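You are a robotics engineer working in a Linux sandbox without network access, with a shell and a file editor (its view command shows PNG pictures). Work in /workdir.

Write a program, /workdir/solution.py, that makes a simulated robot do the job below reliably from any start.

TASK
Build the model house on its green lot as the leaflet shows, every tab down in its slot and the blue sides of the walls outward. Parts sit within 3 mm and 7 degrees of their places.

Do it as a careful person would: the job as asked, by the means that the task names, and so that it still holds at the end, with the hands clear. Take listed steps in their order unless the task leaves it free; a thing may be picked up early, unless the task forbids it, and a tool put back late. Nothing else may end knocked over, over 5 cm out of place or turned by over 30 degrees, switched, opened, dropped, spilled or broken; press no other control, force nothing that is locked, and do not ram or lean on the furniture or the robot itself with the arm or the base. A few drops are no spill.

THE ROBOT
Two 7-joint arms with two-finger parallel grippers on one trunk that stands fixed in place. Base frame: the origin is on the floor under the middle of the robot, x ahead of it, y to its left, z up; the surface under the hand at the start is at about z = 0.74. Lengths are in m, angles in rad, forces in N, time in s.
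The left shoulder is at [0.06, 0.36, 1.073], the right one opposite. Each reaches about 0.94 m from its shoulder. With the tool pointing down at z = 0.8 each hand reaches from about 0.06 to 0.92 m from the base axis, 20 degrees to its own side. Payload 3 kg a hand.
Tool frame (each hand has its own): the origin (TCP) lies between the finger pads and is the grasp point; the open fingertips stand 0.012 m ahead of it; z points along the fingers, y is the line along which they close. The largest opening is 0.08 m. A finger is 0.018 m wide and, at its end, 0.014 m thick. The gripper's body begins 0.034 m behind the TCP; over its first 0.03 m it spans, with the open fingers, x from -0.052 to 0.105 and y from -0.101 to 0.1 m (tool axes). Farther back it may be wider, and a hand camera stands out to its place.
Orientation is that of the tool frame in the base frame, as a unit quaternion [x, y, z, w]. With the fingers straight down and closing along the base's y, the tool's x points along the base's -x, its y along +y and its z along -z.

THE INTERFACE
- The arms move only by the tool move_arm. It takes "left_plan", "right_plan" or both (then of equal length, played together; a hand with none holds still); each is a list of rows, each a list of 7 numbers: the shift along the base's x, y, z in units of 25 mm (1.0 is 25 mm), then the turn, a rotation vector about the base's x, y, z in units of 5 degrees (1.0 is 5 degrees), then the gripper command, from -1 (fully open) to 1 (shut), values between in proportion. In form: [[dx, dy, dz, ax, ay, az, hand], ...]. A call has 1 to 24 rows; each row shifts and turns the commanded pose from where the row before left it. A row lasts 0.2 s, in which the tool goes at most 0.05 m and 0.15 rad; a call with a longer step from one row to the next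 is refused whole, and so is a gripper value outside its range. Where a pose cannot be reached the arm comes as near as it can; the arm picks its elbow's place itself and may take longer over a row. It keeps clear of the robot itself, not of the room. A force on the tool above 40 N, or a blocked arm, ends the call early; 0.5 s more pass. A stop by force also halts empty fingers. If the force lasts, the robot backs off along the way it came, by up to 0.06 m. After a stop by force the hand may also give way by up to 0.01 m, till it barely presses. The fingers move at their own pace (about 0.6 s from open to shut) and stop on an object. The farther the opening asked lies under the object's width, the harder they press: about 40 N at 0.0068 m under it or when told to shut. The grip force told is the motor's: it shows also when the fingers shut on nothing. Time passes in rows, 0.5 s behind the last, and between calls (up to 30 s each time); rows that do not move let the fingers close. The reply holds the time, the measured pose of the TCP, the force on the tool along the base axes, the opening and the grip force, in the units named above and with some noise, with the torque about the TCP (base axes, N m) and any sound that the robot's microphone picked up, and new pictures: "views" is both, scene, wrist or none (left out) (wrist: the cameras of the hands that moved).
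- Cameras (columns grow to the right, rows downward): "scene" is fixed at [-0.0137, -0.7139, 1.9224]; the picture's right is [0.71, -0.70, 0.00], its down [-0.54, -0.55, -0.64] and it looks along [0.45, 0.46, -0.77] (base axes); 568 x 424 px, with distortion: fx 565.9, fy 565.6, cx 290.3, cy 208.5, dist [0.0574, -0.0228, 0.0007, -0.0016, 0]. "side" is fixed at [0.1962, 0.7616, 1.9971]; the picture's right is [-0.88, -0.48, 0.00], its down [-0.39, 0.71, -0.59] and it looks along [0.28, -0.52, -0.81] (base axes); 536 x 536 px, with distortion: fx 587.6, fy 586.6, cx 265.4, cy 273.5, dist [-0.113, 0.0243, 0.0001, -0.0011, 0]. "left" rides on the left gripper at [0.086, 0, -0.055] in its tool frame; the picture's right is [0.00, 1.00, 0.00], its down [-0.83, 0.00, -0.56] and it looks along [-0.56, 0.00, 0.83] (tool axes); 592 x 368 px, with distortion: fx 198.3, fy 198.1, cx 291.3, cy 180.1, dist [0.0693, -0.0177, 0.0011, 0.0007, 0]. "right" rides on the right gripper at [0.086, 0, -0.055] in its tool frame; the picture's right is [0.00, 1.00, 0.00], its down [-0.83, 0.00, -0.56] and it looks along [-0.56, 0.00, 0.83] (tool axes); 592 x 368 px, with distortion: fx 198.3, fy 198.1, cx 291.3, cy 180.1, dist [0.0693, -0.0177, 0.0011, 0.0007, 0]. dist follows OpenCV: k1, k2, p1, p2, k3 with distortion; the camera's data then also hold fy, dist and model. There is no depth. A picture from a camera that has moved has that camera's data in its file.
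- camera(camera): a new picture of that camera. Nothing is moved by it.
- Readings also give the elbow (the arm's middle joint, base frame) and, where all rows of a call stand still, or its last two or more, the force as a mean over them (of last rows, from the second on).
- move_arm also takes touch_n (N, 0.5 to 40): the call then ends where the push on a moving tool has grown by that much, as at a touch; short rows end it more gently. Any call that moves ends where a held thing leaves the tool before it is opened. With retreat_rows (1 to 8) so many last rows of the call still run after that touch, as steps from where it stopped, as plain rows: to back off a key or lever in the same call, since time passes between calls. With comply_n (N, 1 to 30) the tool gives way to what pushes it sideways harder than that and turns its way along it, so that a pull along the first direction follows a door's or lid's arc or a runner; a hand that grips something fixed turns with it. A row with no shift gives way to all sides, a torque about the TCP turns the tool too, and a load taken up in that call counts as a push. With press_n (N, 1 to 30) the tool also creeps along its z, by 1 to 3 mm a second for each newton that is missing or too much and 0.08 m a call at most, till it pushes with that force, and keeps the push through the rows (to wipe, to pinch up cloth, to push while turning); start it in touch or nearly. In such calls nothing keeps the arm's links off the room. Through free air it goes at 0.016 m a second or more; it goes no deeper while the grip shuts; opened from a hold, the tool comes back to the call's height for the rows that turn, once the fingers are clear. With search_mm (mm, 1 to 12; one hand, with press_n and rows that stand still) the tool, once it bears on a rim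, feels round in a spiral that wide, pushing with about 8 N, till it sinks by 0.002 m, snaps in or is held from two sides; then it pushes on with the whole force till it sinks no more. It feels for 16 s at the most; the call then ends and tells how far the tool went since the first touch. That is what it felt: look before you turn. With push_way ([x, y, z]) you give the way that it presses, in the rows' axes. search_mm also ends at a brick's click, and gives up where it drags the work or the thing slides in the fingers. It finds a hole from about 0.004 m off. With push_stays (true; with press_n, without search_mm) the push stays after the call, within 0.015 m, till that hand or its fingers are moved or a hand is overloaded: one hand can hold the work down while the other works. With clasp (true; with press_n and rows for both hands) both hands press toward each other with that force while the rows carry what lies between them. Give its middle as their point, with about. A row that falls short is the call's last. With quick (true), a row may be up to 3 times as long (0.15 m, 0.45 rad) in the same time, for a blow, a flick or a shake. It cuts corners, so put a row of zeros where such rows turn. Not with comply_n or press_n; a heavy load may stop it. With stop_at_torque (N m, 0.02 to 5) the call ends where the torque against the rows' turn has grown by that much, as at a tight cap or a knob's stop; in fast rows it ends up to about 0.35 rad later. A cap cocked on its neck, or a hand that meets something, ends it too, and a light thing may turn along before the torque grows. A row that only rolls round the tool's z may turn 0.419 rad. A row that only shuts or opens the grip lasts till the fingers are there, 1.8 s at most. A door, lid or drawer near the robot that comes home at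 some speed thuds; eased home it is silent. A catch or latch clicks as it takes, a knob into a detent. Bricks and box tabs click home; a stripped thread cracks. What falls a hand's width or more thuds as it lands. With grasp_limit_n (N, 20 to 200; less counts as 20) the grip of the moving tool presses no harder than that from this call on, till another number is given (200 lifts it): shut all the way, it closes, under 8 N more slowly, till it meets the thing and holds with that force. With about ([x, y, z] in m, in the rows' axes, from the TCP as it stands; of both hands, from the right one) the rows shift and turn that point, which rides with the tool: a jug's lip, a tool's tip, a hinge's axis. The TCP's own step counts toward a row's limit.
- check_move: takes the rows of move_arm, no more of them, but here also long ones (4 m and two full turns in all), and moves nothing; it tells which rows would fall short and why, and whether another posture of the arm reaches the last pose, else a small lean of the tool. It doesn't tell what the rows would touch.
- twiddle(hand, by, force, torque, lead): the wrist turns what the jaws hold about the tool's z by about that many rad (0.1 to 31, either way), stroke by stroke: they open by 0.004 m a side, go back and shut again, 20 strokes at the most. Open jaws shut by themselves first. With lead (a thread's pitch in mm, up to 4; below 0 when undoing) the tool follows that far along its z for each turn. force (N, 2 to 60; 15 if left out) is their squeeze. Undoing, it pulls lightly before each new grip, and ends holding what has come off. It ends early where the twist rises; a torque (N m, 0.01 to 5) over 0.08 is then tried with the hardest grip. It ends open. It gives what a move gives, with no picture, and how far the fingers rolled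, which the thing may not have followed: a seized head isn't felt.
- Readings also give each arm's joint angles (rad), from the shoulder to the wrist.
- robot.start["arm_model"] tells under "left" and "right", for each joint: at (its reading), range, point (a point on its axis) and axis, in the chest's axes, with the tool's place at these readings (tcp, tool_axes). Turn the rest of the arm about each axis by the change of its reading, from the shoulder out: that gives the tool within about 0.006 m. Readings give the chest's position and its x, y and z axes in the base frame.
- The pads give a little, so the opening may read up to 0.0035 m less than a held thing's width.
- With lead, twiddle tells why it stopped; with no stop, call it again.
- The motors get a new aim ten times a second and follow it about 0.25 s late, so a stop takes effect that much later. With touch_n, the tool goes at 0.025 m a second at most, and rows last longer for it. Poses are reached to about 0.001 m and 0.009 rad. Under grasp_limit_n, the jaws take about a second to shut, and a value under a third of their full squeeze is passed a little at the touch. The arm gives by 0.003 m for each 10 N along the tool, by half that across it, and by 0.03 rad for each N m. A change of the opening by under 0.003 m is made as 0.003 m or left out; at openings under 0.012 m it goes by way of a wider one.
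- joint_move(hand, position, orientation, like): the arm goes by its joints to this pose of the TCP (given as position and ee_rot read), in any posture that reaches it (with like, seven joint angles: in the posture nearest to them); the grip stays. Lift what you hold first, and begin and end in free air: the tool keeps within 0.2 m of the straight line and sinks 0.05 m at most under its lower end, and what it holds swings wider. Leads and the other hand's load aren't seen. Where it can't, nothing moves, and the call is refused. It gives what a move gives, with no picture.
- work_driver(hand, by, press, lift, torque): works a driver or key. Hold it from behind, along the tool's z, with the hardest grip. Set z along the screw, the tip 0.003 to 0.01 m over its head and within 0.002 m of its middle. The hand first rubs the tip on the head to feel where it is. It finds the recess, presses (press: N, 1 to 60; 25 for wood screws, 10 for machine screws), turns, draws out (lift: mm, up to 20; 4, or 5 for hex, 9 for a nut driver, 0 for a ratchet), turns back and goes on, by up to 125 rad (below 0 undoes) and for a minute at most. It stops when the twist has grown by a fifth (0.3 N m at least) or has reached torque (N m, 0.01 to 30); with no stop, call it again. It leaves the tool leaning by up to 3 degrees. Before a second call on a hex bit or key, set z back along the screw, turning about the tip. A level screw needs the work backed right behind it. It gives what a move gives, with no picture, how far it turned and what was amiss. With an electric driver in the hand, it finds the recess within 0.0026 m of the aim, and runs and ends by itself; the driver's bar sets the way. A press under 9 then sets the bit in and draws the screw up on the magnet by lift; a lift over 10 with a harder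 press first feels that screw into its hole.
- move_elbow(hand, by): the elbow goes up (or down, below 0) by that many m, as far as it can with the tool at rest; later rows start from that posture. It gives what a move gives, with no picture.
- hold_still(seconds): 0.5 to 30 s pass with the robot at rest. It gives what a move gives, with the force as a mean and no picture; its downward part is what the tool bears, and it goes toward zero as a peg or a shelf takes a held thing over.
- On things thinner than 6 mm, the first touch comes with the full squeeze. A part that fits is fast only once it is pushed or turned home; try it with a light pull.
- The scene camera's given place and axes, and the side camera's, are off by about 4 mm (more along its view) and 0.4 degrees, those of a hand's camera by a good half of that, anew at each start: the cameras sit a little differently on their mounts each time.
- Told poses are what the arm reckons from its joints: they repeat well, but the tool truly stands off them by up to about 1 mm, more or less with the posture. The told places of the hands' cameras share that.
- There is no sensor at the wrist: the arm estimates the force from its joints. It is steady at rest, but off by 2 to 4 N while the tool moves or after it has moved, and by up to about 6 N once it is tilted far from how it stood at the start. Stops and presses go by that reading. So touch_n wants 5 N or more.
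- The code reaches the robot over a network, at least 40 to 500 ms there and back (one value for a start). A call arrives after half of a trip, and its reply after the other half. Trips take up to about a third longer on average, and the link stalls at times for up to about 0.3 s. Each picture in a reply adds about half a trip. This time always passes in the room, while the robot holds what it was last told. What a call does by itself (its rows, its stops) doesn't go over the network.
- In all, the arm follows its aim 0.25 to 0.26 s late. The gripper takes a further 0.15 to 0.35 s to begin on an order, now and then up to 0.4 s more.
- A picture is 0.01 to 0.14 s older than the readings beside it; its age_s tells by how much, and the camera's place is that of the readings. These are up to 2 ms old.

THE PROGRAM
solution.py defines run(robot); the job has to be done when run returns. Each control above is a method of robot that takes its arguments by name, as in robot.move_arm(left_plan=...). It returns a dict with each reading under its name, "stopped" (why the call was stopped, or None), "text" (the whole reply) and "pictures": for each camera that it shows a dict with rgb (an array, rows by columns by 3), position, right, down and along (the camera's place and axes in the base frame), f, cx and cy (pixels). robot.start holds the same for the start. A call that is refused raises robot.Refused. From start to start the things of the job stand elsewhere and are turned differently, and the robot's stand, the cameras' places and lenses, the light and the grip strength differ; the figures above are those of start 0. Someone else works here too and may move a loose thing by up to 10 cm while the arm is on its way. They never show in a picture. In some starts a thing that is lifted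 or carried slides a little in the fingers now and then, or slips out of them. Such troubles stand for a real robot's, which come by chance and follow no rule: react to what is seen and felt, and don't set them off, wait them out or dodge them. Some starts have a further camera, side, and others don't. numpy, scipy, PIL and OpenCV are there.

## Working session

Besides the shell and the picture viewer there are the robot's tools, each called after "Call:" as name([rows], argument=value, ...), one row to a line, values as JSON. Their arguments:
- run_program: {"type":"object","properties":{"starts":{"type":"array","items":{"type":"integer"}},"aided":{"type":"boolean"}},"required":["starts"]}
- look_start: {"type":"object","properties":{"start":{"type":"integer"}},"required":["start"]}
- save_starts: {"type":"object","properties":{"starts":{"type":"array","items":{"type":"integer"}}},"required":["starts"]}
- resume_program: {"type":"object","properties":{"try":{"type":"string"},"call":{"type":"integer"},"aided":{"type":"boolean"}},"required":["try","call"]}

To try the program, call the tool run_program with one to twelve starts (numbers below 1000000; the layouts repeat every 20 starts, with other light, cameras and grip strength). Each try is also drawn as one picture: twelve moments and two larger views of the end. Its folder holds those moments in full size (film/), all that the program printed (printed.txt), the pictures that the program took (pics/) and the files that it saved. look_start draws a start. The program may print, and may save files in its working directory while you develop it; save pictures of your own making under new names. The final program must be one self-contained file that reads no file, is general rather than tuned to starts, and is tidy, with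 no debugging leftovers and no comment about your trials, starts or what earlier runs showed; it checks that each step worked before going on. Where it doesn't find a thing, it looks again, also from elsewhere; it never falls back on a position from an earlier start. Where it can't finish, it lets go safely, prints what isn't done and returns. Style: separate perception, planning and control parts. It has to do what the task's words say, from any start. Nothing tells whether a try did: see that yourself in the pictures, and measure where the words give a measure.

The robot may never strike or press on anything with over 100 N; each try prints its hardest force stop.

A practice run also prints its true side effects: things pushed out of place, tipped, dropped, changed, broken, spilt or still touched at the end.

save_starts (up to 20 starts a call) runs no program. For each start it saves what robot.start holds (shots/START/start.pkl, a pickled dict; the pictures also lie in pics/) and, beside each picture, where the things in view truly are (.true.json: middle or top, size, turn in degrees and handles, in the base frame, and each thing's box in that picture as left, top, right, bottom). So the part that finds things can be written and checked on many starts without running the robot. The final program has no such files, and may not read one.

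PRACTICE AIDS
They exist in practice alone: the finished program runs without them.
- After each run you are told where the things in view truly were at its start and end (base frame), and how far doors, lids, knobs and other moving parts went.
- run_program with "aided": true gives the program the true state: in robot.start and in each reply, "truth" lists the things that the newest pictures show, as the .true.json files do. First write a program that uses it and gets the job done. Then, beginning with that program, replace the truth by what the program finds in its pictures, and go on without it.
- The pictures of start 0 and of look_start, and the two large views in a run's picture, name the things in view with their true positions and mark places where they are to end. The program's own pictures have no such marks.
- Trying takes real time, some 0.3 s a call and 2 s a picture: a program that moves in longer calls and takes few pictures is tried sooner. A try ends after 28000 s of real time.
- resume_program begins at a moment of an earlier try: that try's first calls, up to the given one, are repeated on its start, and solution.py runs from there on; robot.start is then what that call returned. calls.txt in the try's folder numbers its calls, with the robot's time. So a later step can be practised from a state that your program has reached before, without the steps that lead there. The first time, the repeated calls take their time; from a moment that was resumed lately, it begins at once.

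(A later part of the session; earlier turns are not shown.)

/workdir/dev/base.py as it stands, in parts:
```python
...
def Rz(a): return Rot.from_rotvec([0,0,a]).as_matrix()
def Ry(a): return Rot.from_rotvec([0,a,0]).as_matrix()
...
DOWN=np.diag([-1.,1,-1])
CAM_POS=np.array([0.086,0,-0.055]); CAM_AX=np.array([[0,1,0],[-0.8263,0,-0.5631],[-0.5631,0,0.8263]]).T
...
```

View /workdir/v/a.png

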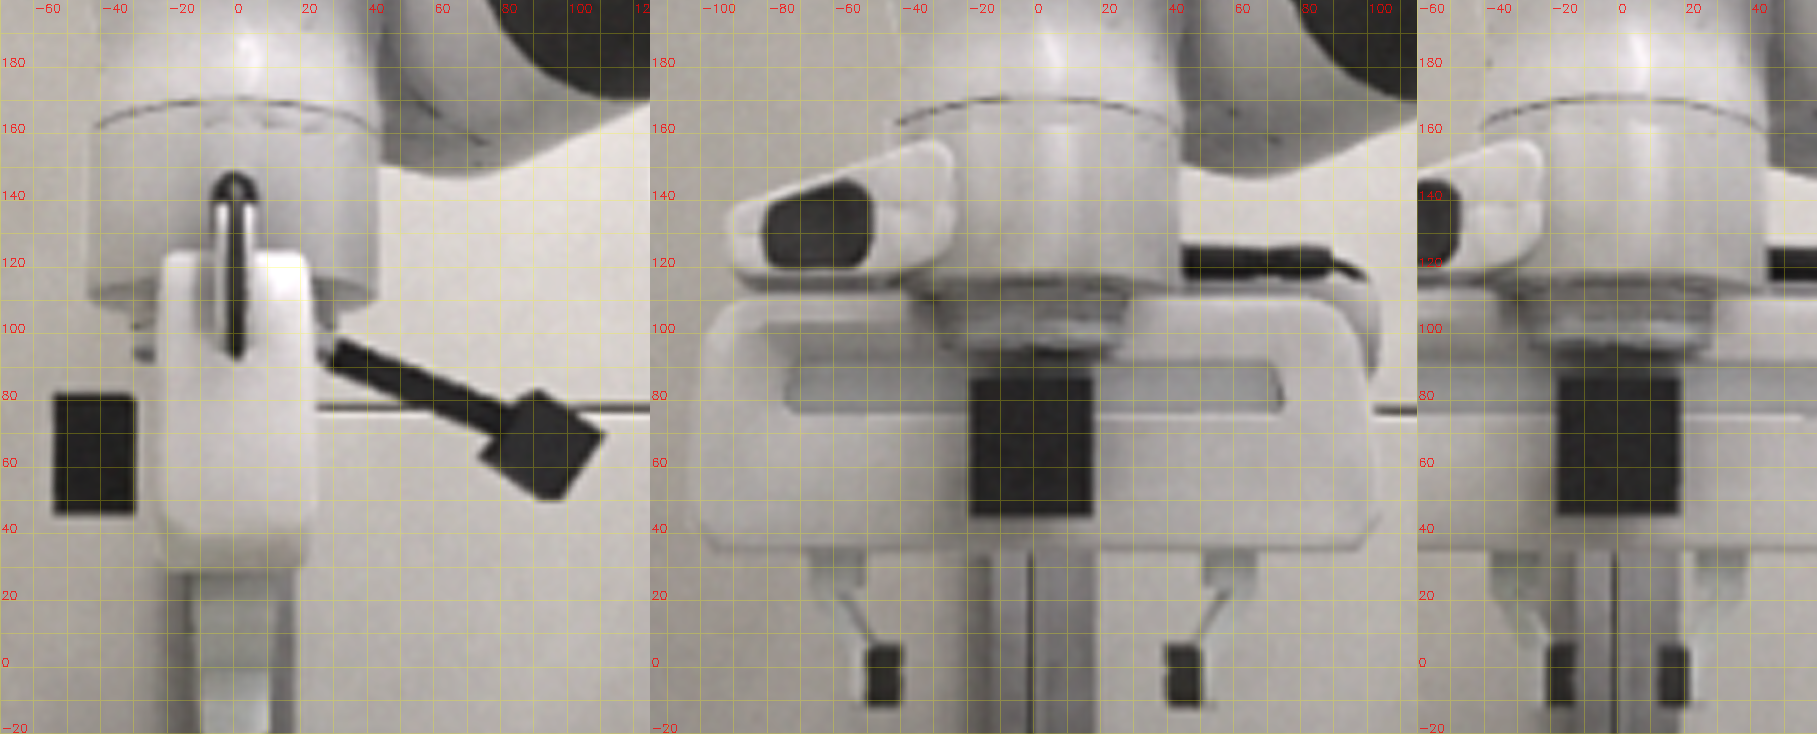

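```bash
cd /workdir
cat dev/base.py > solution.py; cat >> solution.py <<'E'
import os,socket
LOG=[]
def keep(tag,r):
    for n,p in r['pictures'].items():
        p=dict(p); p['rgb']=cv2.imencode('.png',p['rgb'])[1]
        LOG.append((tag,n,{k:v for k,v in r.items() if k not in('pictures','text','truth')},p))
def tool(cam,yaw,pitch):
    R=Rz(np.radians(yaw))@Ry(-np.radians(pitch-34.27))@DOWN
    return np.array(cam)-R@CAM_POS,R
def aim(target,dist,yaw,pitch,below=0.2):
    R=Rz(np.radians(yaw))@Ry(-np.radians(pitch-34.27))@DOWN
    ax=R@CAM_AX
    cam=np.array(target)-dist*(ax[:,2]*np.cos(below)-ax[:,1]*np.sin(below))
    return cam-R@CAM_POS,R
def both(robot,last,goals,tag=None):
    st={}
    for h,(p,R) in goals.items():
        st[h]=(np.array(p)-last[h+'_position'],Rot.from_matrix(R@Rot.from_quat(last[h+'_ee_rot']).as_matrix().T).as_rotvec())
    n=int(min(23,max(max(1,np.ceil(np.linalg.norm(d)/.045),np.ceil(np.linalg.norm(w)/.145)) for d,w in st.values())))
    r=robot.move_arm(**{h+'_plan':[list(d/n/.025)+list(w/n/np.radians(5))+[-1]]*n+[[0]*6+[-1]] for h,(d,w) in st.items()},**({'views':'wrist'} if tag else {}))
    if r['stopped']: print(r['stopped'])
    if tag: keep(tag,r)
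    return r
def run(robot):
    t0=time.time(); r=robot.start; TT=r['truth']; T={t['name']:t for t in TT}
    for x,y in ((.42,.2),(.62,.2),(.62,.45),(.42,.45)):
        r=both(robot,r,{'left':tool([x,y,1.1],0,28),'right':tool([x,-y,1.1],0,28)},'survey')
    c=np.array(T['model lot']['centre']); c[2]=.76
    park={'left':([.45,.45,1.1],DOWN),'right':([.45,-.45,1.1],DOWN)}
    for h,s in(('left',1),('right',-1)):
        for yaw,pitch,d in ((70*s,30,.22),(-20*s,50,.3),(-105*s,30,.22)):
            r=both(robot,r,{h:aim(c,d,yaw,pitch)},'cal')
        r=both(robot,r,{h:park[h]})
    w=T['window wall']
    for yaw in(-40,40): r=both(robot,r,{'left':aim(w['centre'],.22,w['yaw']+yaw,35)},'rack')
    r=both(robot,r,{'left':park['left']})
    for t in TT[9:]:
        p=t['centre']; a=np.degrees(np.arctan2(p[1]+.36,p[0]-.06))
        for yaw in(-45,45):
            q,R=aim(p[:2]+[.76],.22,a+yaw,35 if p[0]<.78 else 48); q[2]=max(q[2],.89)
            r=both(robot,r,{'right':(q,R)},t['name'])
    pickle.dump((TT,robot.start['arm_model'],LOG),open('log.pkl','wb'))
    print(socket.gethostname(),os.cpu_count(),os.getcwd(),round(time.time()-t0),round(time.process_time(),1))
E
hostname; (for i in $(seq 1 60); do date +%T; ps aux | grep -c python; free -m | sed -n 2p; sleep 10; done > /tmp/mon.txt 2>&1 &)
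```

```text
bash: hostname: command not found
```

Call:
run_program(starts=[0,1,2,3,4,5,6,7,8,9,10,11], aided=true)

```text
start 0: the program ran to its end; ended at 88 s after 29 calls; force stops 0; side effects: none; picture: runs/007_start0/film.png
truly, at the start (base frame, m): model lot middle [0.566, 0.073, 0.751], turned 12.0 degrees; notched hall wall middle [0.737, 0.303, 0.778], turned 21.0 degrees; cross wall middle [0.724, 0.335, 0.778], turned 21.0 degrees; cross wall middle [0.712, 0.366, 0.778], turned 21.0 degrees; window wall middle [0.7, 0.398, 0.779], turned 21.0 degrees; door wall middle [0.687, 0.43, 0.779], turned 21.0 degrees; gable wall middle [0.675, 0.461, 0.793], turned 21.0 degrees; gable wall middle [0.663, 0.493, 0.793], turned 21.0 degrees; picket fence middle [0.65, 0.525, 0.764], turned 21.0 degrees; model chimney middle [0.565, -0.16, 0.804], turned -90.0 degrees; model porch middle [0.75, -0.354, 0.766], turned 148.0 degrees; model cypress middle [0.515, -0.456, 0.753], turned -166.0 degrees; model cypress middle [0.651, -0.486, 0.753], turned 153.0 degrees; model cherry tree middle [0.412, -0.135, 0.774], turned -26.0 degrees; model yard sign middle [0.711, -0.412, 0.768], turned 180.0 degrees; model roof middle [0.731, -0.217, 0.764], turned 6.0 degrees
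truly, at the end (base frame, m): model lot middle [0.566, 0.073, 0.751], turned 12.0 degrees; notched hall wall middle [0.737, 0.303, 0.778], turned 21.0 degrees; cross wall middle [0.724, 0.335, 0.778], turned 21.0 degrees; cross wall middle [0.712, 0.366, 0.778], turned 21.0 degrees; window wall middle [0.7, 0.398, 0.779], turned 21.0 degrees; door wall middle [0.687, 0.43, 0.779], turned 21.0 degrees; gable wall middle [0.675, 0.461, 0.793], turned 21.0 degrees; gable wall middle [0.663, 0.493, 0.793], turned 21.0 degrees; picket fence middle [0.65, 0.525, 0.764], turned 21.0 degrees; model chimney middle [0.565, -0.16, 0.804], turned -90.0 degrees; model porch middle [0.75, -0.354, 0.766], turned 148.0 degrees; model cypress middle [0.515, -0.456, 0.753], turned -166.0 degrees; model cypress middle [0.651, -0.486, 0.753], turned 153.0 degrees; model yard sign middle [0.711, -0.412, 0.768], turned 180.0 degrees; model roof middle [0.731, -0.217, 0.764], turned 6.0 degrees; garden parts block middle [0.565, -0.285, 0.748], turned -90.0 degrees
vm 2 /workdir/runs/007_start0 103 0.8

start 1: the program ran to its end; ended at 94 s after 29 calls; force stops 0; side effects: none; picture: runs/007_start1/film.png
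truly, at the start (base frame, m): model lot middle [0.676, 0.004, 0.751], turned -81.0 degrees; notched hall wall middle [0.612, 0.215, 0.778], turned -6.0 degrees; cross wall middle [0.615, 0.249, 0.778], turned -6.0 degrees; cross wall middle [0.619, 0.283, 0.778], turned -6.0 degrees; window wall middle [0.622, 0.316, 0.779], turned -6.0 degrees; door wall middle [0.626, 0.35, 0.779], turned -6.0 degrees; gable wall middle [0.629, 0.384, 0.793], turned -6.0 degrees; gable wall middle [0.633, 0.418, 0.793], turned -6.0 degrees; picket fence middle [0.636, 0.452, 0.764], turned -6.0 degrees; model chimney middle [0.588, -0.212, 0.804], turned -94.0 degrees; model porch middle [0.792, -0.51, 0.766], turned -103.0 degrees; model cypress middle [0.468, -0.096, 0.753], turned -25.0 degrees; model cypress middle [0.654, -0.282, 0.753], turned 121.0 degrees; model cherry tree middle [0.471, -0.261, 0.774], turned -151.0 degrees; model yard sign middle [0.49, -0.453, 0.768], turned -26.0 degrees; model roof middle [0.765, -0.298, 0.764], turned -106.0 degrees
truly, at the end (base frame, m): model lot middle [0.676, 0.004, 0.751], turned -81.0 degrees; notched hall wall middle [0.612, 0.215, 0.778], turned -6.0 degrees; cross wall middle [0.615, 0.249, 0.778], turned -6.0 degrees; cross wall middle [0.619, 0.283, 0.778], turned -6.0 degrees; window wall middle [0.622, 0.316, 0.779], turned -6.0 degrees; door wall middle [0.626, 0.35, 0.779], turned -6.0 degrees; gable wall middle [0.629, 0.384, 0.793], turned -6.0 degrees; gable wall middle [0.633, 0.418, 0.793], turned -6.0 degrees; picket fence middle [0.636, 0.452, 0.764], turned -6.0 degrees; model chimney middle [0.588, -0.212, 0.804], turned -94.0 degrees; model porch middle [0.792, -0.51, 0.766], turned -103.0 degrees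; model cypress middle [0.468, -0.096, 0.753], turned -25.0 degrees; model cypress middle [0.654, -0.282, 0.753], turned 121.0 degrees; model cherry tree middle [0.471, -0.261, 0.774], turned -151.0 degrees; model yard sign middle [0.49, -0.453, 0.768], turned -26.0 degrees; model roof middle [0.765, -0.298, 0.764], turned -106.0 degrees
vm 2 /workdir/runs/007_start1 114 0.8

start 2: the program ran to its end; ended at 90 s after 29 calls; force stops 0; side effects: none; picture: runs/007_start2/film.png
truly, at the start (base frame, m): model lot middle [0.674, 0.11, 0.751], turned 162.0 degrees; notched hall wall middle [0.687, 0.354, 0.778], turned -8.0 degrees; cross wall middle [0.692, 0.387, 0.778], turned -8.0 degrees; cross wall middle [0.697, 0.421, 0.778], turned -8.0 degrees; window wall middle [0.701, 0.455, 0.779], turned -8.0 degrees; door wall middle [0.706, 0.488, 0.779], turned -8.0 degrees; gable wall middle [0.711, 0.522, 0.793], turned -8.0 degrees; gable wall middle [0.716, 0.556, 0.793], turned -8.0 degrees; picket fence middle [0.72, 0.589, 0.764], turned -8.0 degrees; model chimney middle [0.615, -0.11, 0.804], turned -90.0 degrees; model porch middle [0.538, -0.411, 0.766], turned 90.0 degrees; model cypress middle [0.693, -0.156, 0.756], turned -93.0 degrees; model cypress middle [0.545, -0.308, 0.754], turned -112.0 degrees; model cherry tree middle [0.517, -0.18, 0.774], turned 148.0 degrees; model yard sign middle [0.725, -0.385, 0.768], turned 56.0 degrees; model roof middle [0.775, -0.215, 0.764], turned -86.0 degrees
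truly, at the end (base frame, m): model lot middle [0.674, 0.11, 0.751], turned 162.0 degrees; notched hall wall middle [0.687, 0.354, 0.778], turned -8.0 degrees; cross wall middle [0.692, 0.387, 0.778], turned -8.0 degrees; cross wall middle [0.697, 0.421, 0.778], turned -8.0 degrees; window wall middle [0.701, 0.455, 0.779], turned -8.0 degrees; door wall middle [0.706, 0.488, 0.779], turned -8.0 degrees; gable wall middle [0.711, 0.522, 0.793], turned -8.0 degrees; gable wall middle [0.716, 0.556, 0.793], turned -8.0 degrees; picket fence middle [0.72, 0.589, 0.764], turned -8.0 degrees; model chimney middle [0.615, -0.11, 0.804], turned -90.0 degrees; model porch middle [0.538, -0.411, 0.766], turned 90.0 degrees; model cypress middle [0.693, -0.156, 0.756], turned -93.0 degrees; model cypress middle [0.545, -0.308, 0.754], turned -112.0 degrees; model cherry tree middle [0.517, -0.18, 0.774], turned 148.0 degrees; model yard sign middle [0.725, -0.385, 0.768], turned 56.0 degrees; model roof middle [0.775, -0.215, 0.764], turned -86.0 degrees
vm 2 /workdir/runs/007_start2 114 0.8

start 3: the program ran to its end; ended at 93 s after 29 calls; force stops 0; side effects: none; picture: runs/007_start3/film.png
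truly, at the start (base frame, m): model lot middle [0.558, 0.047, 0.751], turned 152.0 degrees; notched hall wall middle [0.72, 0.277, 0.778], turned 18.0 degrees; cross wall middle [0.709, 0.309, 0.778], turned 18.0 degrees; cross wall middle [0.699, 0.341, 0.778], turned 18.0 degrees; window wall middle [0.688, 0.373, 0.779], turned 18.0 degrees; door wall middle [0.677, 0.406, 0.779], turned 18.0 degrees; gable wall middle [0.667, 0.438, 0.793], turned 18.0 degrees; gable wall middle [0.656, 0.47, 0.793], turned 18.0 degrees; picket fence middle [0.646, 0.503, 0.764], turned 18.0 degrees; model chimney middle [0.665, -0.16, 0.804], turned -90.0 degrees; model porch middle [0.79, -0.086, 0.766], turned -15.0 degrees; model cypress middle [0.605, -0.343, 0.753], turned 28.0 degrees; model cypress middle [0.585, -0.278, 0.753], turned -100.0 degrees; model cherry tree middle [0.549, -0.165, 0.774], turned 122.0 degrees; model yard sign middle [0.789, -0.14, 0.768], turned 111.0 degrees; model roof middle [0.837, -0.311, 0.764], turned 88.0 degrees
truly, at the end (base frame, m): model lot middle [0.558, 0.047, 0.751], turned 152.0 degrees; notched hall wall middle [0.72, 0.277, 0.778], turned 18.0 degrees; cross wall middle [0.709, 0.309, 0.778], turned 18.0 degrees; cross wall middle [0.699, 0.341, 0.778], turned 18.0 degrees; window wall middle [0.688, 0.373, 0.779], turned 18.0 degrees; door wall middle [0.677, 0.406, 0.779], turned 18.0 degrees; gable wall middle [0.667, 0.438, 0.793], turned 18.0 degrees; gable wall middle [0.656, 0.47, 0.793], turned 18.0 degrees; picket fence middle [0.646, 0.503, 0.764], turned 18.0 degrees; model chimney middle [0.665, -0.16, 0.804], turned -90.0 degrees; model porch middle [0.79, -0.086, 0.766], turned -15.0 degrees; model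 cypress middle [0.605, -0.343, 0.753], turned 28.0 degrees; model cypress middle [0.585, -0.278, 0.753], turned -100.0 degrees; model cherry tree middle [0.549, -0.165, 0.774], turned 122.0 degrees; model yard sign middle [0.789, -0.14, 0.768], turned 111.0 degrees; model roof middle [0.837, -0.311, 0.764], turned 88.0 degrees
vm 2 /workdir/runs/007_start3 105 0.7

start 4: the program ran to its end; ended at 83 s after 29 calls; force stops 0; side effects: none; picture: runs/007_start4/film.png
truly, at the start (base frame, m): model lot middle [0.622, 0.037, 0.751], turned -176.0 degrees; notched hall wall middle [0.547, 0.268, 0.778], turned 8.0 degrees; cross wall middle [0.542, 0.302, 0.778], turned 8.0 degrees; cross wall middle [0.537, 0.335, 0.778], turned 8.0 degrees; window wall middle [0.533, 0.369, 0.779], turned 8.0 degrees; door wall middle [0.528, 0.403, 0.779], turned 8.0 degrees; gable wall middle [0.523, 0.436, 0.793], turned 8.0 degrees; gable wall middle [0.518, 0.47, 0.793], turned 8.0 degrees; picket fence middle [0.513, 0.503, 0.764], turned 8.0 degrees; model chimney middle [0.574, -0.145, 0.804], turned -89.0 degrees; model porch middle [0.757, -0.113, 0.766], turned 163.0 degrees; model cypress middle [0.617, -0.508, 0.753], turned 136.0 degrees; model cypress middle [0.479, -0.253, 0.753], turned 75.0 degrees; model cherry tree middle [0.397, -0.487, 0.774], turned 61.0 degrees; model yard sign middle [0.402, -0.372, 0.768], turned 39.0 degrees; model roof middle [0.778, -0.3, 0.764], turned 76.0 degrees
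truly, at the end (base frame, m): model lot middle [0.622, 0.037, 0.751], turned -176.0 degrees; notched hall wall middle [0.547, 0.268, 0.778], turned 8.0 degrees; cross wall middle [0.542, 0.302, 0.778], turned 8.0 degrees; cross wall middle [0.537, 0.335, 0.778], turned 8.0 degrees; window wall middle [0.533, 0.369, 0.779], turned 8.0 degrees; door wall middle [0.528, 0.403, 0.779], turned 8.0 degrees; gable wall middle [0.523, 0.436, 0.793], turned 8.0 degrees; gable wall middle [0.518, 0.47, 0.793], turned 8.0 degrees; picket fence middle [0.513, 0.503, 0.764], turned 8.0 degrees; model chimney middle [0.574, -0.145, 0.804], turned -89.0 degrees; model porch middle [0.757, -0.113, 0.766], turned 163.0 degrees; model cypress middle [0.617, -0.508, 0.753], turned 136.0 degrees; model cypress middle [0.479, -0.253, 0.753], turned 75.0 degrees; model cherry tree middle [0.397, -0.487, 0.774], turned 61.0 degrees; model yard sign middle [0.402, -0.372, 0.768], turned 39.0 degrees; model roof middle [0.778, -0.3, 0.764], turned 76.0 degrees
vm 2 /workdir/runs/007_start4 109 0.7

start 5: the program ran to its end; ended at 93 s after 29 calls; force stops 0; side effects: none; picture: runs/007_start5/film.png
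truly, at the start (base frame, m): model lot middle [0.683, 0.022, 0.751], turned 169.0 degrees; notched hall wall middle [0.771, 0.275, 0.778], turned 3.0 degrees; cross wall middle [0.769, 0.308, 0.778], turned 3.0 degrees; cross wall middle [0.767, 0.342, 0.778], turned 3.0 degrees; window wall middle [0.766, 0.376, 0.779], turned 3.0 degrees; door wall middle [0.764, 0.41, 0.779], turned 3.0 degrees; gable wall middle [0.762, 0.444, 0.793], turned 3.0 degrees; gable wall middle [0.76, 0.478, 0.793], turned 3.0 degrees; picket fence middle [0.759, 0.512, 0.764], turned 3.0 degrees; model chimney middle [0.639, -0.156, 0.804], turned -86.0 degrees; model porch middle [0.572, -0.348, 0.766], turned -27.0 degrees; model cypress middle [0.585, -0.431, 0.754], turned -70.0 degrees; model cypress middle [0.598, -0.284, 0.753], turned -12.0 degrees; model cherry tree middle [0.825, -0.455, 0.774], turned 72.0 degrees; model yard sign middle [0.662, -0.5, 0.768], turned 58.0 degrees; model roof middle [0.852, -0.28, 0.764], turned -161.0 degrees
truly, at the end (base frame, m): model lot middle [0.683, 0.022, 0.751], turned 169.0 degrees; notched hall wall middle [0.771, 0.275, 0.778], turned 3.0 degrees; cross wall middle [0.769, 0.308, 0.778], turned 3.0 degrees; cross wall middle [0.767, 0.342, 0.778], turned 3.0 degrees; window wall middle [0.766, 0.376, 0.779], turned 3.0 degrees; door wall middle [0.764, 0.41, 0.779], turned 3.0 degrees; gable wall middle [0.762, 0.444, 0.793], turned 3.0 degrees; gable wall middle [0.76, 0.478, 0.793], turned 3.0 degrees; picket fence middle [0.759, 0.512, 0.764], turned 3.0 degrees; model chimney middle [0.639, -0.156, 0.804], turned -86.0 degrees; model porch middle [0.572, -0.348, 0.766], turned -27.0 degrees; model cypress middle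 [0.585, -0.431, 0.754], turned -70.0 degrees; model cypress middle [0.598, -0.284, 0.753], turned -12.0 degrees; model cherry tree middle [0.825, -0.455, 0.774], turned 72.0 degrees; model yard sign middle [0.662, -0.5, 0.768], turned 58.0 degrees; model roof middle [0.852, -0.28, 0.764], turned -161.0 degrees
vm 2 /workdir/runs/007_start5 112 0.8

start 6: the program ran to its end; ended at 90 s after 29 calls; force stops 0; side effects: none; picture: runs/007_start6/film.png
truly, at the start (base frame, m): model lot middle [0.69, -0.1, 0.751], turned -90.0 degrees; notched hall wall middle [0.641, 0.108, 0.778], turned -11.0 degrees; cross wall middle [0.648, 0.141, 0.778], turned -11.0 degrees; cross wall middle [0.654, 0.175, 0.778], turned -11.0 degrees; window wall middle [0.661, 0.208, 0.779], turned -11.0 degrees; door wall middle [0.667, 0.241, 0.779], turned -11.0 degrees; gable wall middle [0.674, 0.275, 0.793], turned -11.0 degrees; gable wall middle [0.68, 0.308, 0.793], turned -11.0 degrees; picket fence middle [0.687, 0.341, 0.764], turned -11.0 degrees; model chimney middle [0.615, -0.31, 0.804], turned -90.0 degrees; model porch middle [0.49, -0.487, 0.766], turned 144.0 degrees; model cypress middle [0.849, -0.196, 0.753], turned 63.0 degrees; model cypress middle [0.549, -0.323, 0.753], turned 0.0 degrees; model cherry tree middle [0.514, -0.607, 0.774], turned -94.0 degrees; model yard sign middle [0.654, -0.45, 0.768], turned 90.0 degrees; model roof middle [0.78, -0.432, 0.764], turned -110.0 degrees
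truly, at the end (base frame, m): model lot middle [0.69, -0.1, 0.751], turned -90.0 degrees; notched hall wall middle [0.641, 0.108, 0.778], turned -11.0 degrees; cross wall middle [0.648, 0.141, 0.778], turned -11.0 degrees; cross wall middle [0.654, 0.175, 0.778], turned -11.0 degrees; window wall middle [0.661, 0.208, 0.779], turned -11.0 degrees; door wall middle [0.667, 0.241, 0.779], turned -11.0 degrees; gable wall middle [0.674, 0.275, 0.793], turned -11.0 degrees; gable wall middle [0.68, 0.308, 0.793], turned -11.0 degrees; picket fence middle [0.687, 0.341, 0.764], turned -11.0 degrees; model chimney middle [0.615, -0.31, 0.804], turned -90.0 degrees; model porch middle [0.49, -0.487, 0.766], turned 144.0 degrees; model cypress middle [0.849, -0.196, 0.753], turned 63.0 degrees; model cypress middle [0.549, -0.323, 0.753], turned 0.0 degrees; model cherry tree middle [0.514, -0.607, 0.774], turned -94.0 degrees; model yard sign middle [0.654, -0.45, 0.768], turned 90.0 degrees; model roof middle [0.78, -0.432, 0.764], turned -110.0 degrees
vm 2 /workdir/runs/007_start6 104 0.8

start 7: the program ran to its end; ended at 89 s after 29 calls; force stops 0; side effects: none; picture: runs/007_start7/film.png
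truly, at the start (base frame, m): model lot middle [0.624, 0.122, 0.751], turned -177.0 degrees; notched hall wall middle [0.605, 0.317, 0.778], turned -18.0 degrees; cross wall middle [0.616, 0.349, 0.778], turned -18.0 degrees; cross wall middle [0.626, 0.381, 0.778], turned -18.0 degrees; window wall middle [0.637, 0.414, 0.779], turned -18.0 degrees; door wall middle [0.647, 0.446, 0.779], turned -18.0 degrees; gable wall middle [0.658, 0.478, 0.793], turned -18.0 degrees; gable wall middle [0.668, 0.511, 0.793], turned -18.0 degrees; picket fence middle [0.679, 0.543, 0.764], turned -18.0 degrees; model chimney middle [0.615, -0.11, 0.804], turned -90.0 degrees; model porch middle [0.585, -0.047, 0.766], turned 82.0 degrees; model cypress middle [0.736, -0.376, 0.753], turned -127.0 degrees; model cypress middle [0.676, -0.061, 0.753], turned 157.0 degrees; model cherry tree middle [0.65, -0.492, 0.774], turned 55.0 degrees; model yard sign middle [0.515, -0.203, 0.768], turned -157.0 degrees; model roof middle [0.757, -0.215, 0.764], turned -112.0 degrees
truly, at the end (base frame, m): model lot middle [0.624, 0.122, 0.751], turned -177.0 degrees; notched hall wall middle [0.605, 0.317, 0.778], turned -18.0 degrees; cross wall middle [0.616, 0.349, 0.778], turned -18.0 degrees; cross wall middle [0.626, 0.381, 0.778], turned -18.0 degrees; window wall middle [0.637, 0.414, 0.779], turned -18.0 degrees; door wall middle [0.647, 0.446, 0.779], turned -18.0 degrees; gable wall middle [0.658, 0.478, 0.793], turned -18.0 degrees; gable wall middle [0.668, 0.511, 0.793], turned -18.0 degrees; picket fence middle [0.679, 0.543, 0.764], turned -18.0 degrees; model chimney middle [0.615, -0.11, 0.804], turned -90.0 degrees; model porch middle [0.585, -0.047, 0.766],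 turned 82.0 degrees; model cypress middle [0.736, -0.376, 0.753], turned -127.0 degrees; model cypress middle [0.676, -0.061, 0.753], turned 157.0 degrees; model cherry tree middle [0.65, -0.492, 0.774], turned 55.0 degrees; model yard sign middle [0.515, -0.203, 0.768], turned -157.0 degrees; model roof middle [0.757, -0.215, 0.764], turned -112.0 degrees
vm 2 /workdir/runs/007_start7 110 0.8

start 8: the program ran to its end; ended at 87 s after 29 calls; force stops 0; side effects: none; picture: runs/007_start8/film.png
truly, at the start (base frame, m): model lot middle [0.692, -0.042, 0.751], turned -93.0 degrees; notched hall wall middle [0.691, 0.176, 0.778], turned 8.0 degrees; cross wall middle [0.686, 0.21, 0.778], turned 8.0 degrees; cross wall middle [0.681, 0.244, 0.778], turned 8.0 degrees; window wall middle [0.676, 0.277, 0.779], turned 8.0 degrees; door wall middle [0.671, 0.311, 0.779], turned 8.0 degrees; gable wall middle [0.666, 0.344, 0.793], turned 8.0 degrees; gable wall middle [0.661, 0.378, 0.793], turned 8.0 degrees; picket fence middle [0.656, 0.412, 0.764], turned 8.0 degrees; model chimney middle [0.686, -0.242, 0.804], turned -90.0 degrees; model porch middle [0.559, -0.27, 0.766], turned -105.0 degrees; model cypress middle [0.911, -0.27, 0.754], turned 106.0 degrees; model cypress middle [0.541, -0.096, 0.753], turned -128.0 degrees; model cherry tree middle [0.539, -0.506, 0.774], turned 174.0 degrees; model yard sign middle [0.529, -0.363, 0.768], turned 83.0 degrees; model roof middle [0.818, -0.344, 0.764], turned -85.0 degrees
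truly, at the end (base frame, m): model lot middle [0.692, -0.042, 0.751], turned -93.0 degrees; notched hall wall middle [0.691, 0.176, 0.778], turned 8.0 degrees; cross wall middle [0.686, 0.21, 0.778], turned 8.0 degrees; cross wall middle [0.681, 0.244, 0.778], turned 8.0 degrees; window wall middle [0.676, 0.277, 0.779], turned 8.0 degrees; door wall middle [0.671, 0.311, 0.779], turned 8.0 degrees; gable wall middle [0.666, 0.344, 0.793], turned 8.0 degrees; gable wall middle [0.661, 0.378, 0.793], turned 8.0 degrees; picket fence middle [0.656, 0.412, 0.764], turned 8.0 degrees; model chimney middle [0.686, -0.242, 0.804], turned -90.0 degrees; model porch middle [0.559, -0.27, 0.766], turned -105.0 degrees; model cypress middle [0.911, -0.27, 0.754], turned 106.0 degrees; model cypress middle [0.541, -0.096, 0.753], turned -128.0 degrees; model cherry tree middle [0.539, -0.506, 0.774], turned 174.0 degrees; model yard sign middle [0.529, -0.363, 0.768], turned 83.0 degrees; model roof middle [0.818, -0.344, 0.764], turned -85.0 degrees
vm 2 /workdir/runs/007_start8 110 0.7

start 9: the program ran to its end; ended at 90 s after 29 calls; force stops 0; side effects: none; picture: runs/007_start9/film.png
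truly, at the start (base frame, m): model lot middle [0.656, -0.012, 0.751], turned 176.0 degrees; notched hall wall middle [0.826, 0.194, 0.778], turned 11.0 degrees; cross wall middle [0.819, 0.227, 0.778], turned 11.0 degrees; cross wall middle [0.813, 0.261, 0.778], turned 11.0 degrees; window wall middle [0.806, 0.294, 0.779], turned 11.0 degrees; door wall middle [0.8, 0.328, 0.779], turned 11.0 degrees; gable wall middle [0.793, 0.361, 0.793], turned 11.0 degrees; gable wall middle [0.787, 0.394, 0.793], turned 11.0 degrees; picket fence middle [0.78, 0.428, 0.764], turned 11.0 degrees; model chimney middle [0.675, -0.279, 0.804], turned -91.0 degrees; model porch middle [0.786, -0.287, 0.766], turned -46.0 degrees; model cypress middle [0.667, -0.592, 0.753], turned -129.0 degrees; model cypress middle [0.632, -0.232, 0.753], turned -27.0 degrees; model cherry tree middle [0.761, -0.218, 0.774], turned 17.0 degrees; model yard sign middle [0.514, -0.527, 0.768], turned -83.0 degrees; model roof middle [0.863, -0.419, 0.764], turned 169.0 degrees
truly, at the end (base frame, m): model lot middle [0.656, -0.012, 0.751], turned 176.0 degrees; notched hall wall middle [0.826, 0.194, 0.778], turned 11.0 degrees; cross wall middle [0.819, 0.227, 0.778], turned 11.0 degrees; cross wall middle [0.813, 0.261, 0.778], turned 11.0 degrees; window wall middle [0.806, 0.294, 0.779], turned 11.0 degrees; door wall middle [0.8, 0.328, 0.779], turned 11.0 degrees; gable wall middle [0.793, 0.361, 0.793], turned 11.0 degrees; gable wall middle [0.787, 0.394, 0.793], turned 11.0 degrees; picket fence middle [0.78, 0.428, 0.764], turned 11.0 degrees; model chimney middle [0.675, -0.279, 0.804], turned -91.0 degrees; model porch middle [0.786, -0.287, 0.766], turned -46.0 degrees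; model cypress middle [0.667, -0.592, 0.753], turned -129.0 degrees; model cypress middle [0.632, -0.232, 0.753], turned -27.0 degrees; model cherry tree middle [0.761, -0.218, 0.774], turned 17.0 degrees; model yard sign middle [0.514, -0.527, 0.768], turned -83.0 degrees; model roof middle [0.863, -0.419, 0.764], turned 169.0 degrees
vm 2 /workdir/runs/007_start9 105 0.7

start 10: the program ran to its end; ended at 99 s after 29 calls; force stops 0; side effects: none; picture: runs/007_start10/film.png
truly, at the start (base frame, m): model lot middle [0.598, -0.028, 0.751], turned 1.0 degrees; notched hall wall middle [0.681, 0.178, 0.778], turned 20.0 degrees; cross wall middle [0.669, 0.21, 0.778], turned 20.0 degrees; cross wall middle [0.657, 0.242, 0.778], turned 20.0 degrees; window wall middle [0.645, 0.274, 0.779], turned 20.0 degrees; door wall middle [0.634, 0.306, 0.779], turned 20.0 degrees; gable wall middle [0.622, 0.338, 0.793], turned 20.0 degrees; gable wall middle [0.61, 0.37, 0.793], turned 20.0 degrees; picket fence middle [0.598, 0.402, 0.764], turned 20.0 degrees; model chimney middle [0.565, -0.21, 0.804], turned -90.0 degrees; model porch middle [0.402, -0.378, 0.766], turned 70.0 degrees; model cypress middle [0.595, -0.525, 0.753], turned 166.0 degrees; model cypress middle [0.501, -0.312, 0.756], turned -97.0 degrees; model cherry tree middle [0.427, -0.223, 0.774], turned 57.0 degrees; model yard sign middle [0.446, -0.427, 0.768], turned -179.0 degrees; model roof middle [0.869, -0.373, 0.764], turned -118.0 degrees
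truly, at the end (base frame, m): model lot middle [0.598, -0.028, 0.751], turned 1.0 degrees; notched hall wall middle [0.681, 0.178, 0.778], turned 20.0 degrees; cross wall middle [0.669, 0.21, 0.778], turned 20.0 degrees; cross wall middle [0.657, 0.242, 0.778], turned 20.0 degrees; window wall middle [0.645, 0.274, 0.779], turned 20.0 degrees; door wall middle [0.634, 0.306, 0.779], turned 20.0 degrees; gable wall middle [0.622, 0.338, 0.793], turned 20.0 degrees; gable wall middle [0.61, 0.37, 0.793], turned 20.0 degrees; picket fence middle [0.598, 0.402, 0.764], turned 20.0 degrees; model chimney middle [0.565, -0.21, 0.804], turned -90.0 degrees; model porch middle [0.402, -0.378, 0.766], turned 70.0 degrees; model cypress middle [0.595, -0.525, 0.753], turned 166.0 degrees; model cypress middle [0.501, -0.312, 0.756], turned -97.0 degrees; model cherry tree middle [0.427, -0.223, 0.774], turned 57.0 degrees; model yard sign middle [0.446, -0.427, 0.768], turned -179.0 degrees; model roof middle [0.869, -0.373, 0.764], turned -118.0 degrees
vm 2 /workdir/runs/007_start10 120 0.8

start 11: the program ran to its end; ended at 87 s after 29 calls; force stops 0; side effects: none; picture: runs/007_start11/film.png
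truly, at the start (base frame, m): model lot middle [0.696, 0.084, 0.751], turned 10.0 degrees; notched hall wall middle [0.677, 0.264, 0.778], turned 9.0 degrees; cross wall middle [0.672, 0.298, 0.778], turned 9.0 degrees; cross wall middle [0.667, 0.331, 0.778], turned 9.0 degrees; window wall middle [0.661, 0.365, 0.779], turned 9.0 degrees; door wall middle [0.656, 0.399, 0.779], turned 9.0 degrees; gable wall middle [0.651, 0.432, 0.793], turned 9.0 degrees; gable wall middle [0.646, 0.466, 0.793], turned 9.0 degrees; picket fence middle [0.641, 0.499, 0.764], turned 9.0 degrees; model chimney middle [0.665, -0.16, 0.804], turned -90.0 degrees; model porch middle [0.518, -0.294, 0.766], turned 71.0 degrees; model cypress middle [0.752, -0.109, 0.753], turned 90.0 degrees; model cypress middle [0.663, -0.486, 0.753], turned -6.0 degrees; model cherry tree middle [0.665, -0.371, 0.782], turned -90.0 degrees; model yard sign middle [0.474, -0.071, 0.768], turned -18.0 degrees; model roof middle [0.818, -0.278, 0.764], turned -63.0 degrees
truly, at the end (base frame, m): model lot middle [0.696, 0.084, 0.751], turned 10.0 degrees; notched hall wall middle [0.677, 0.264, 0.778], turned 9.0 degrees; cross wall middle [0.672, 0.298, 0.778], turned 9.0 degrees; cross wall middle [0.667, 0.331, 0.778], turned 9.0 degrees; window wall middle [0.661, 0.365, 0.779], turned 9.0 degrees; door wall middle [0.656, 0.399, 0.779], turned 9.0 degrees; gable wall middle [0.651, 0.432, 0.793], turned 9.0 degrees; gable wall middle [0.646, 0.466, 0.793], turned 9.0 degrees; picket fence middle [0.641, 0.499, 0.764], turned 9.0 degrees; model chimney middle [0.665, -0.16, 0.804], turned -90.0 degrees; model porch middle [0.518, -0.294, 0.766], turned 71.0 degrees; model cypress middle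 [0.752, -0.109, 0.753], turned 90.0 degrees; model cypress middle [0.663, -0.486, 0.753], turned -6.0 degrees; model cherry tree middle [0.665, -0.371, 0.782], turned -90.0 degrees; model yard sign middle [0.474, -0.071, 0.768], turned -18.0 degrees; model roof middle [0.818, -0.278, 0.764], turned -63.0 degrees
vm 2 /workdir/runs/007_start11 111 0.7
```

```bash
paste - - - < /tmp/mon.txt | awk 'NR%4==1' | cut -c1-80; ls -la --time-style=full-iso /workdir/runs/007*/log.pkl | cut -c30-62
```

```text
11:32:13	2	Mem:            3984         300        3571          13         332 
11:32:53	2	Mem:            3984         233        3835          13          79 
11:33:33	18	Mem:            3984         521        3398          13         282
11:34:13	34	Mem:            3984         751        3148          13         303
11:34:53	50	Mem:            3984        1002        2884          13         317
11:35:33	34	Mem:            3984         816        3001          13         387
11:36:13	4	Mem:            3984         348        3369          13         488 
8825 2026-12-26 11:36:02.13182894
1976 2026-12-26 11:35:42.00382809
6018 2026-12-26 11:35:18.85582711
3255 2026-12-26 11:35:08.61983666
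6470 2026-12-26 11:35:11.90782682
9465 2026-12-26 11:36:06.35982912
0213 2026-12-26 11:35:07.69182664
6131 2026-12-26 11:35:41.03182805
8073 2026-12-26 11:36:03.70782900
2605 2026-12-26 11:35:37.64382791
1388 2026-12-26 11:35:38.71982795
6120 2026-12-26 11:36:06.11237647
```

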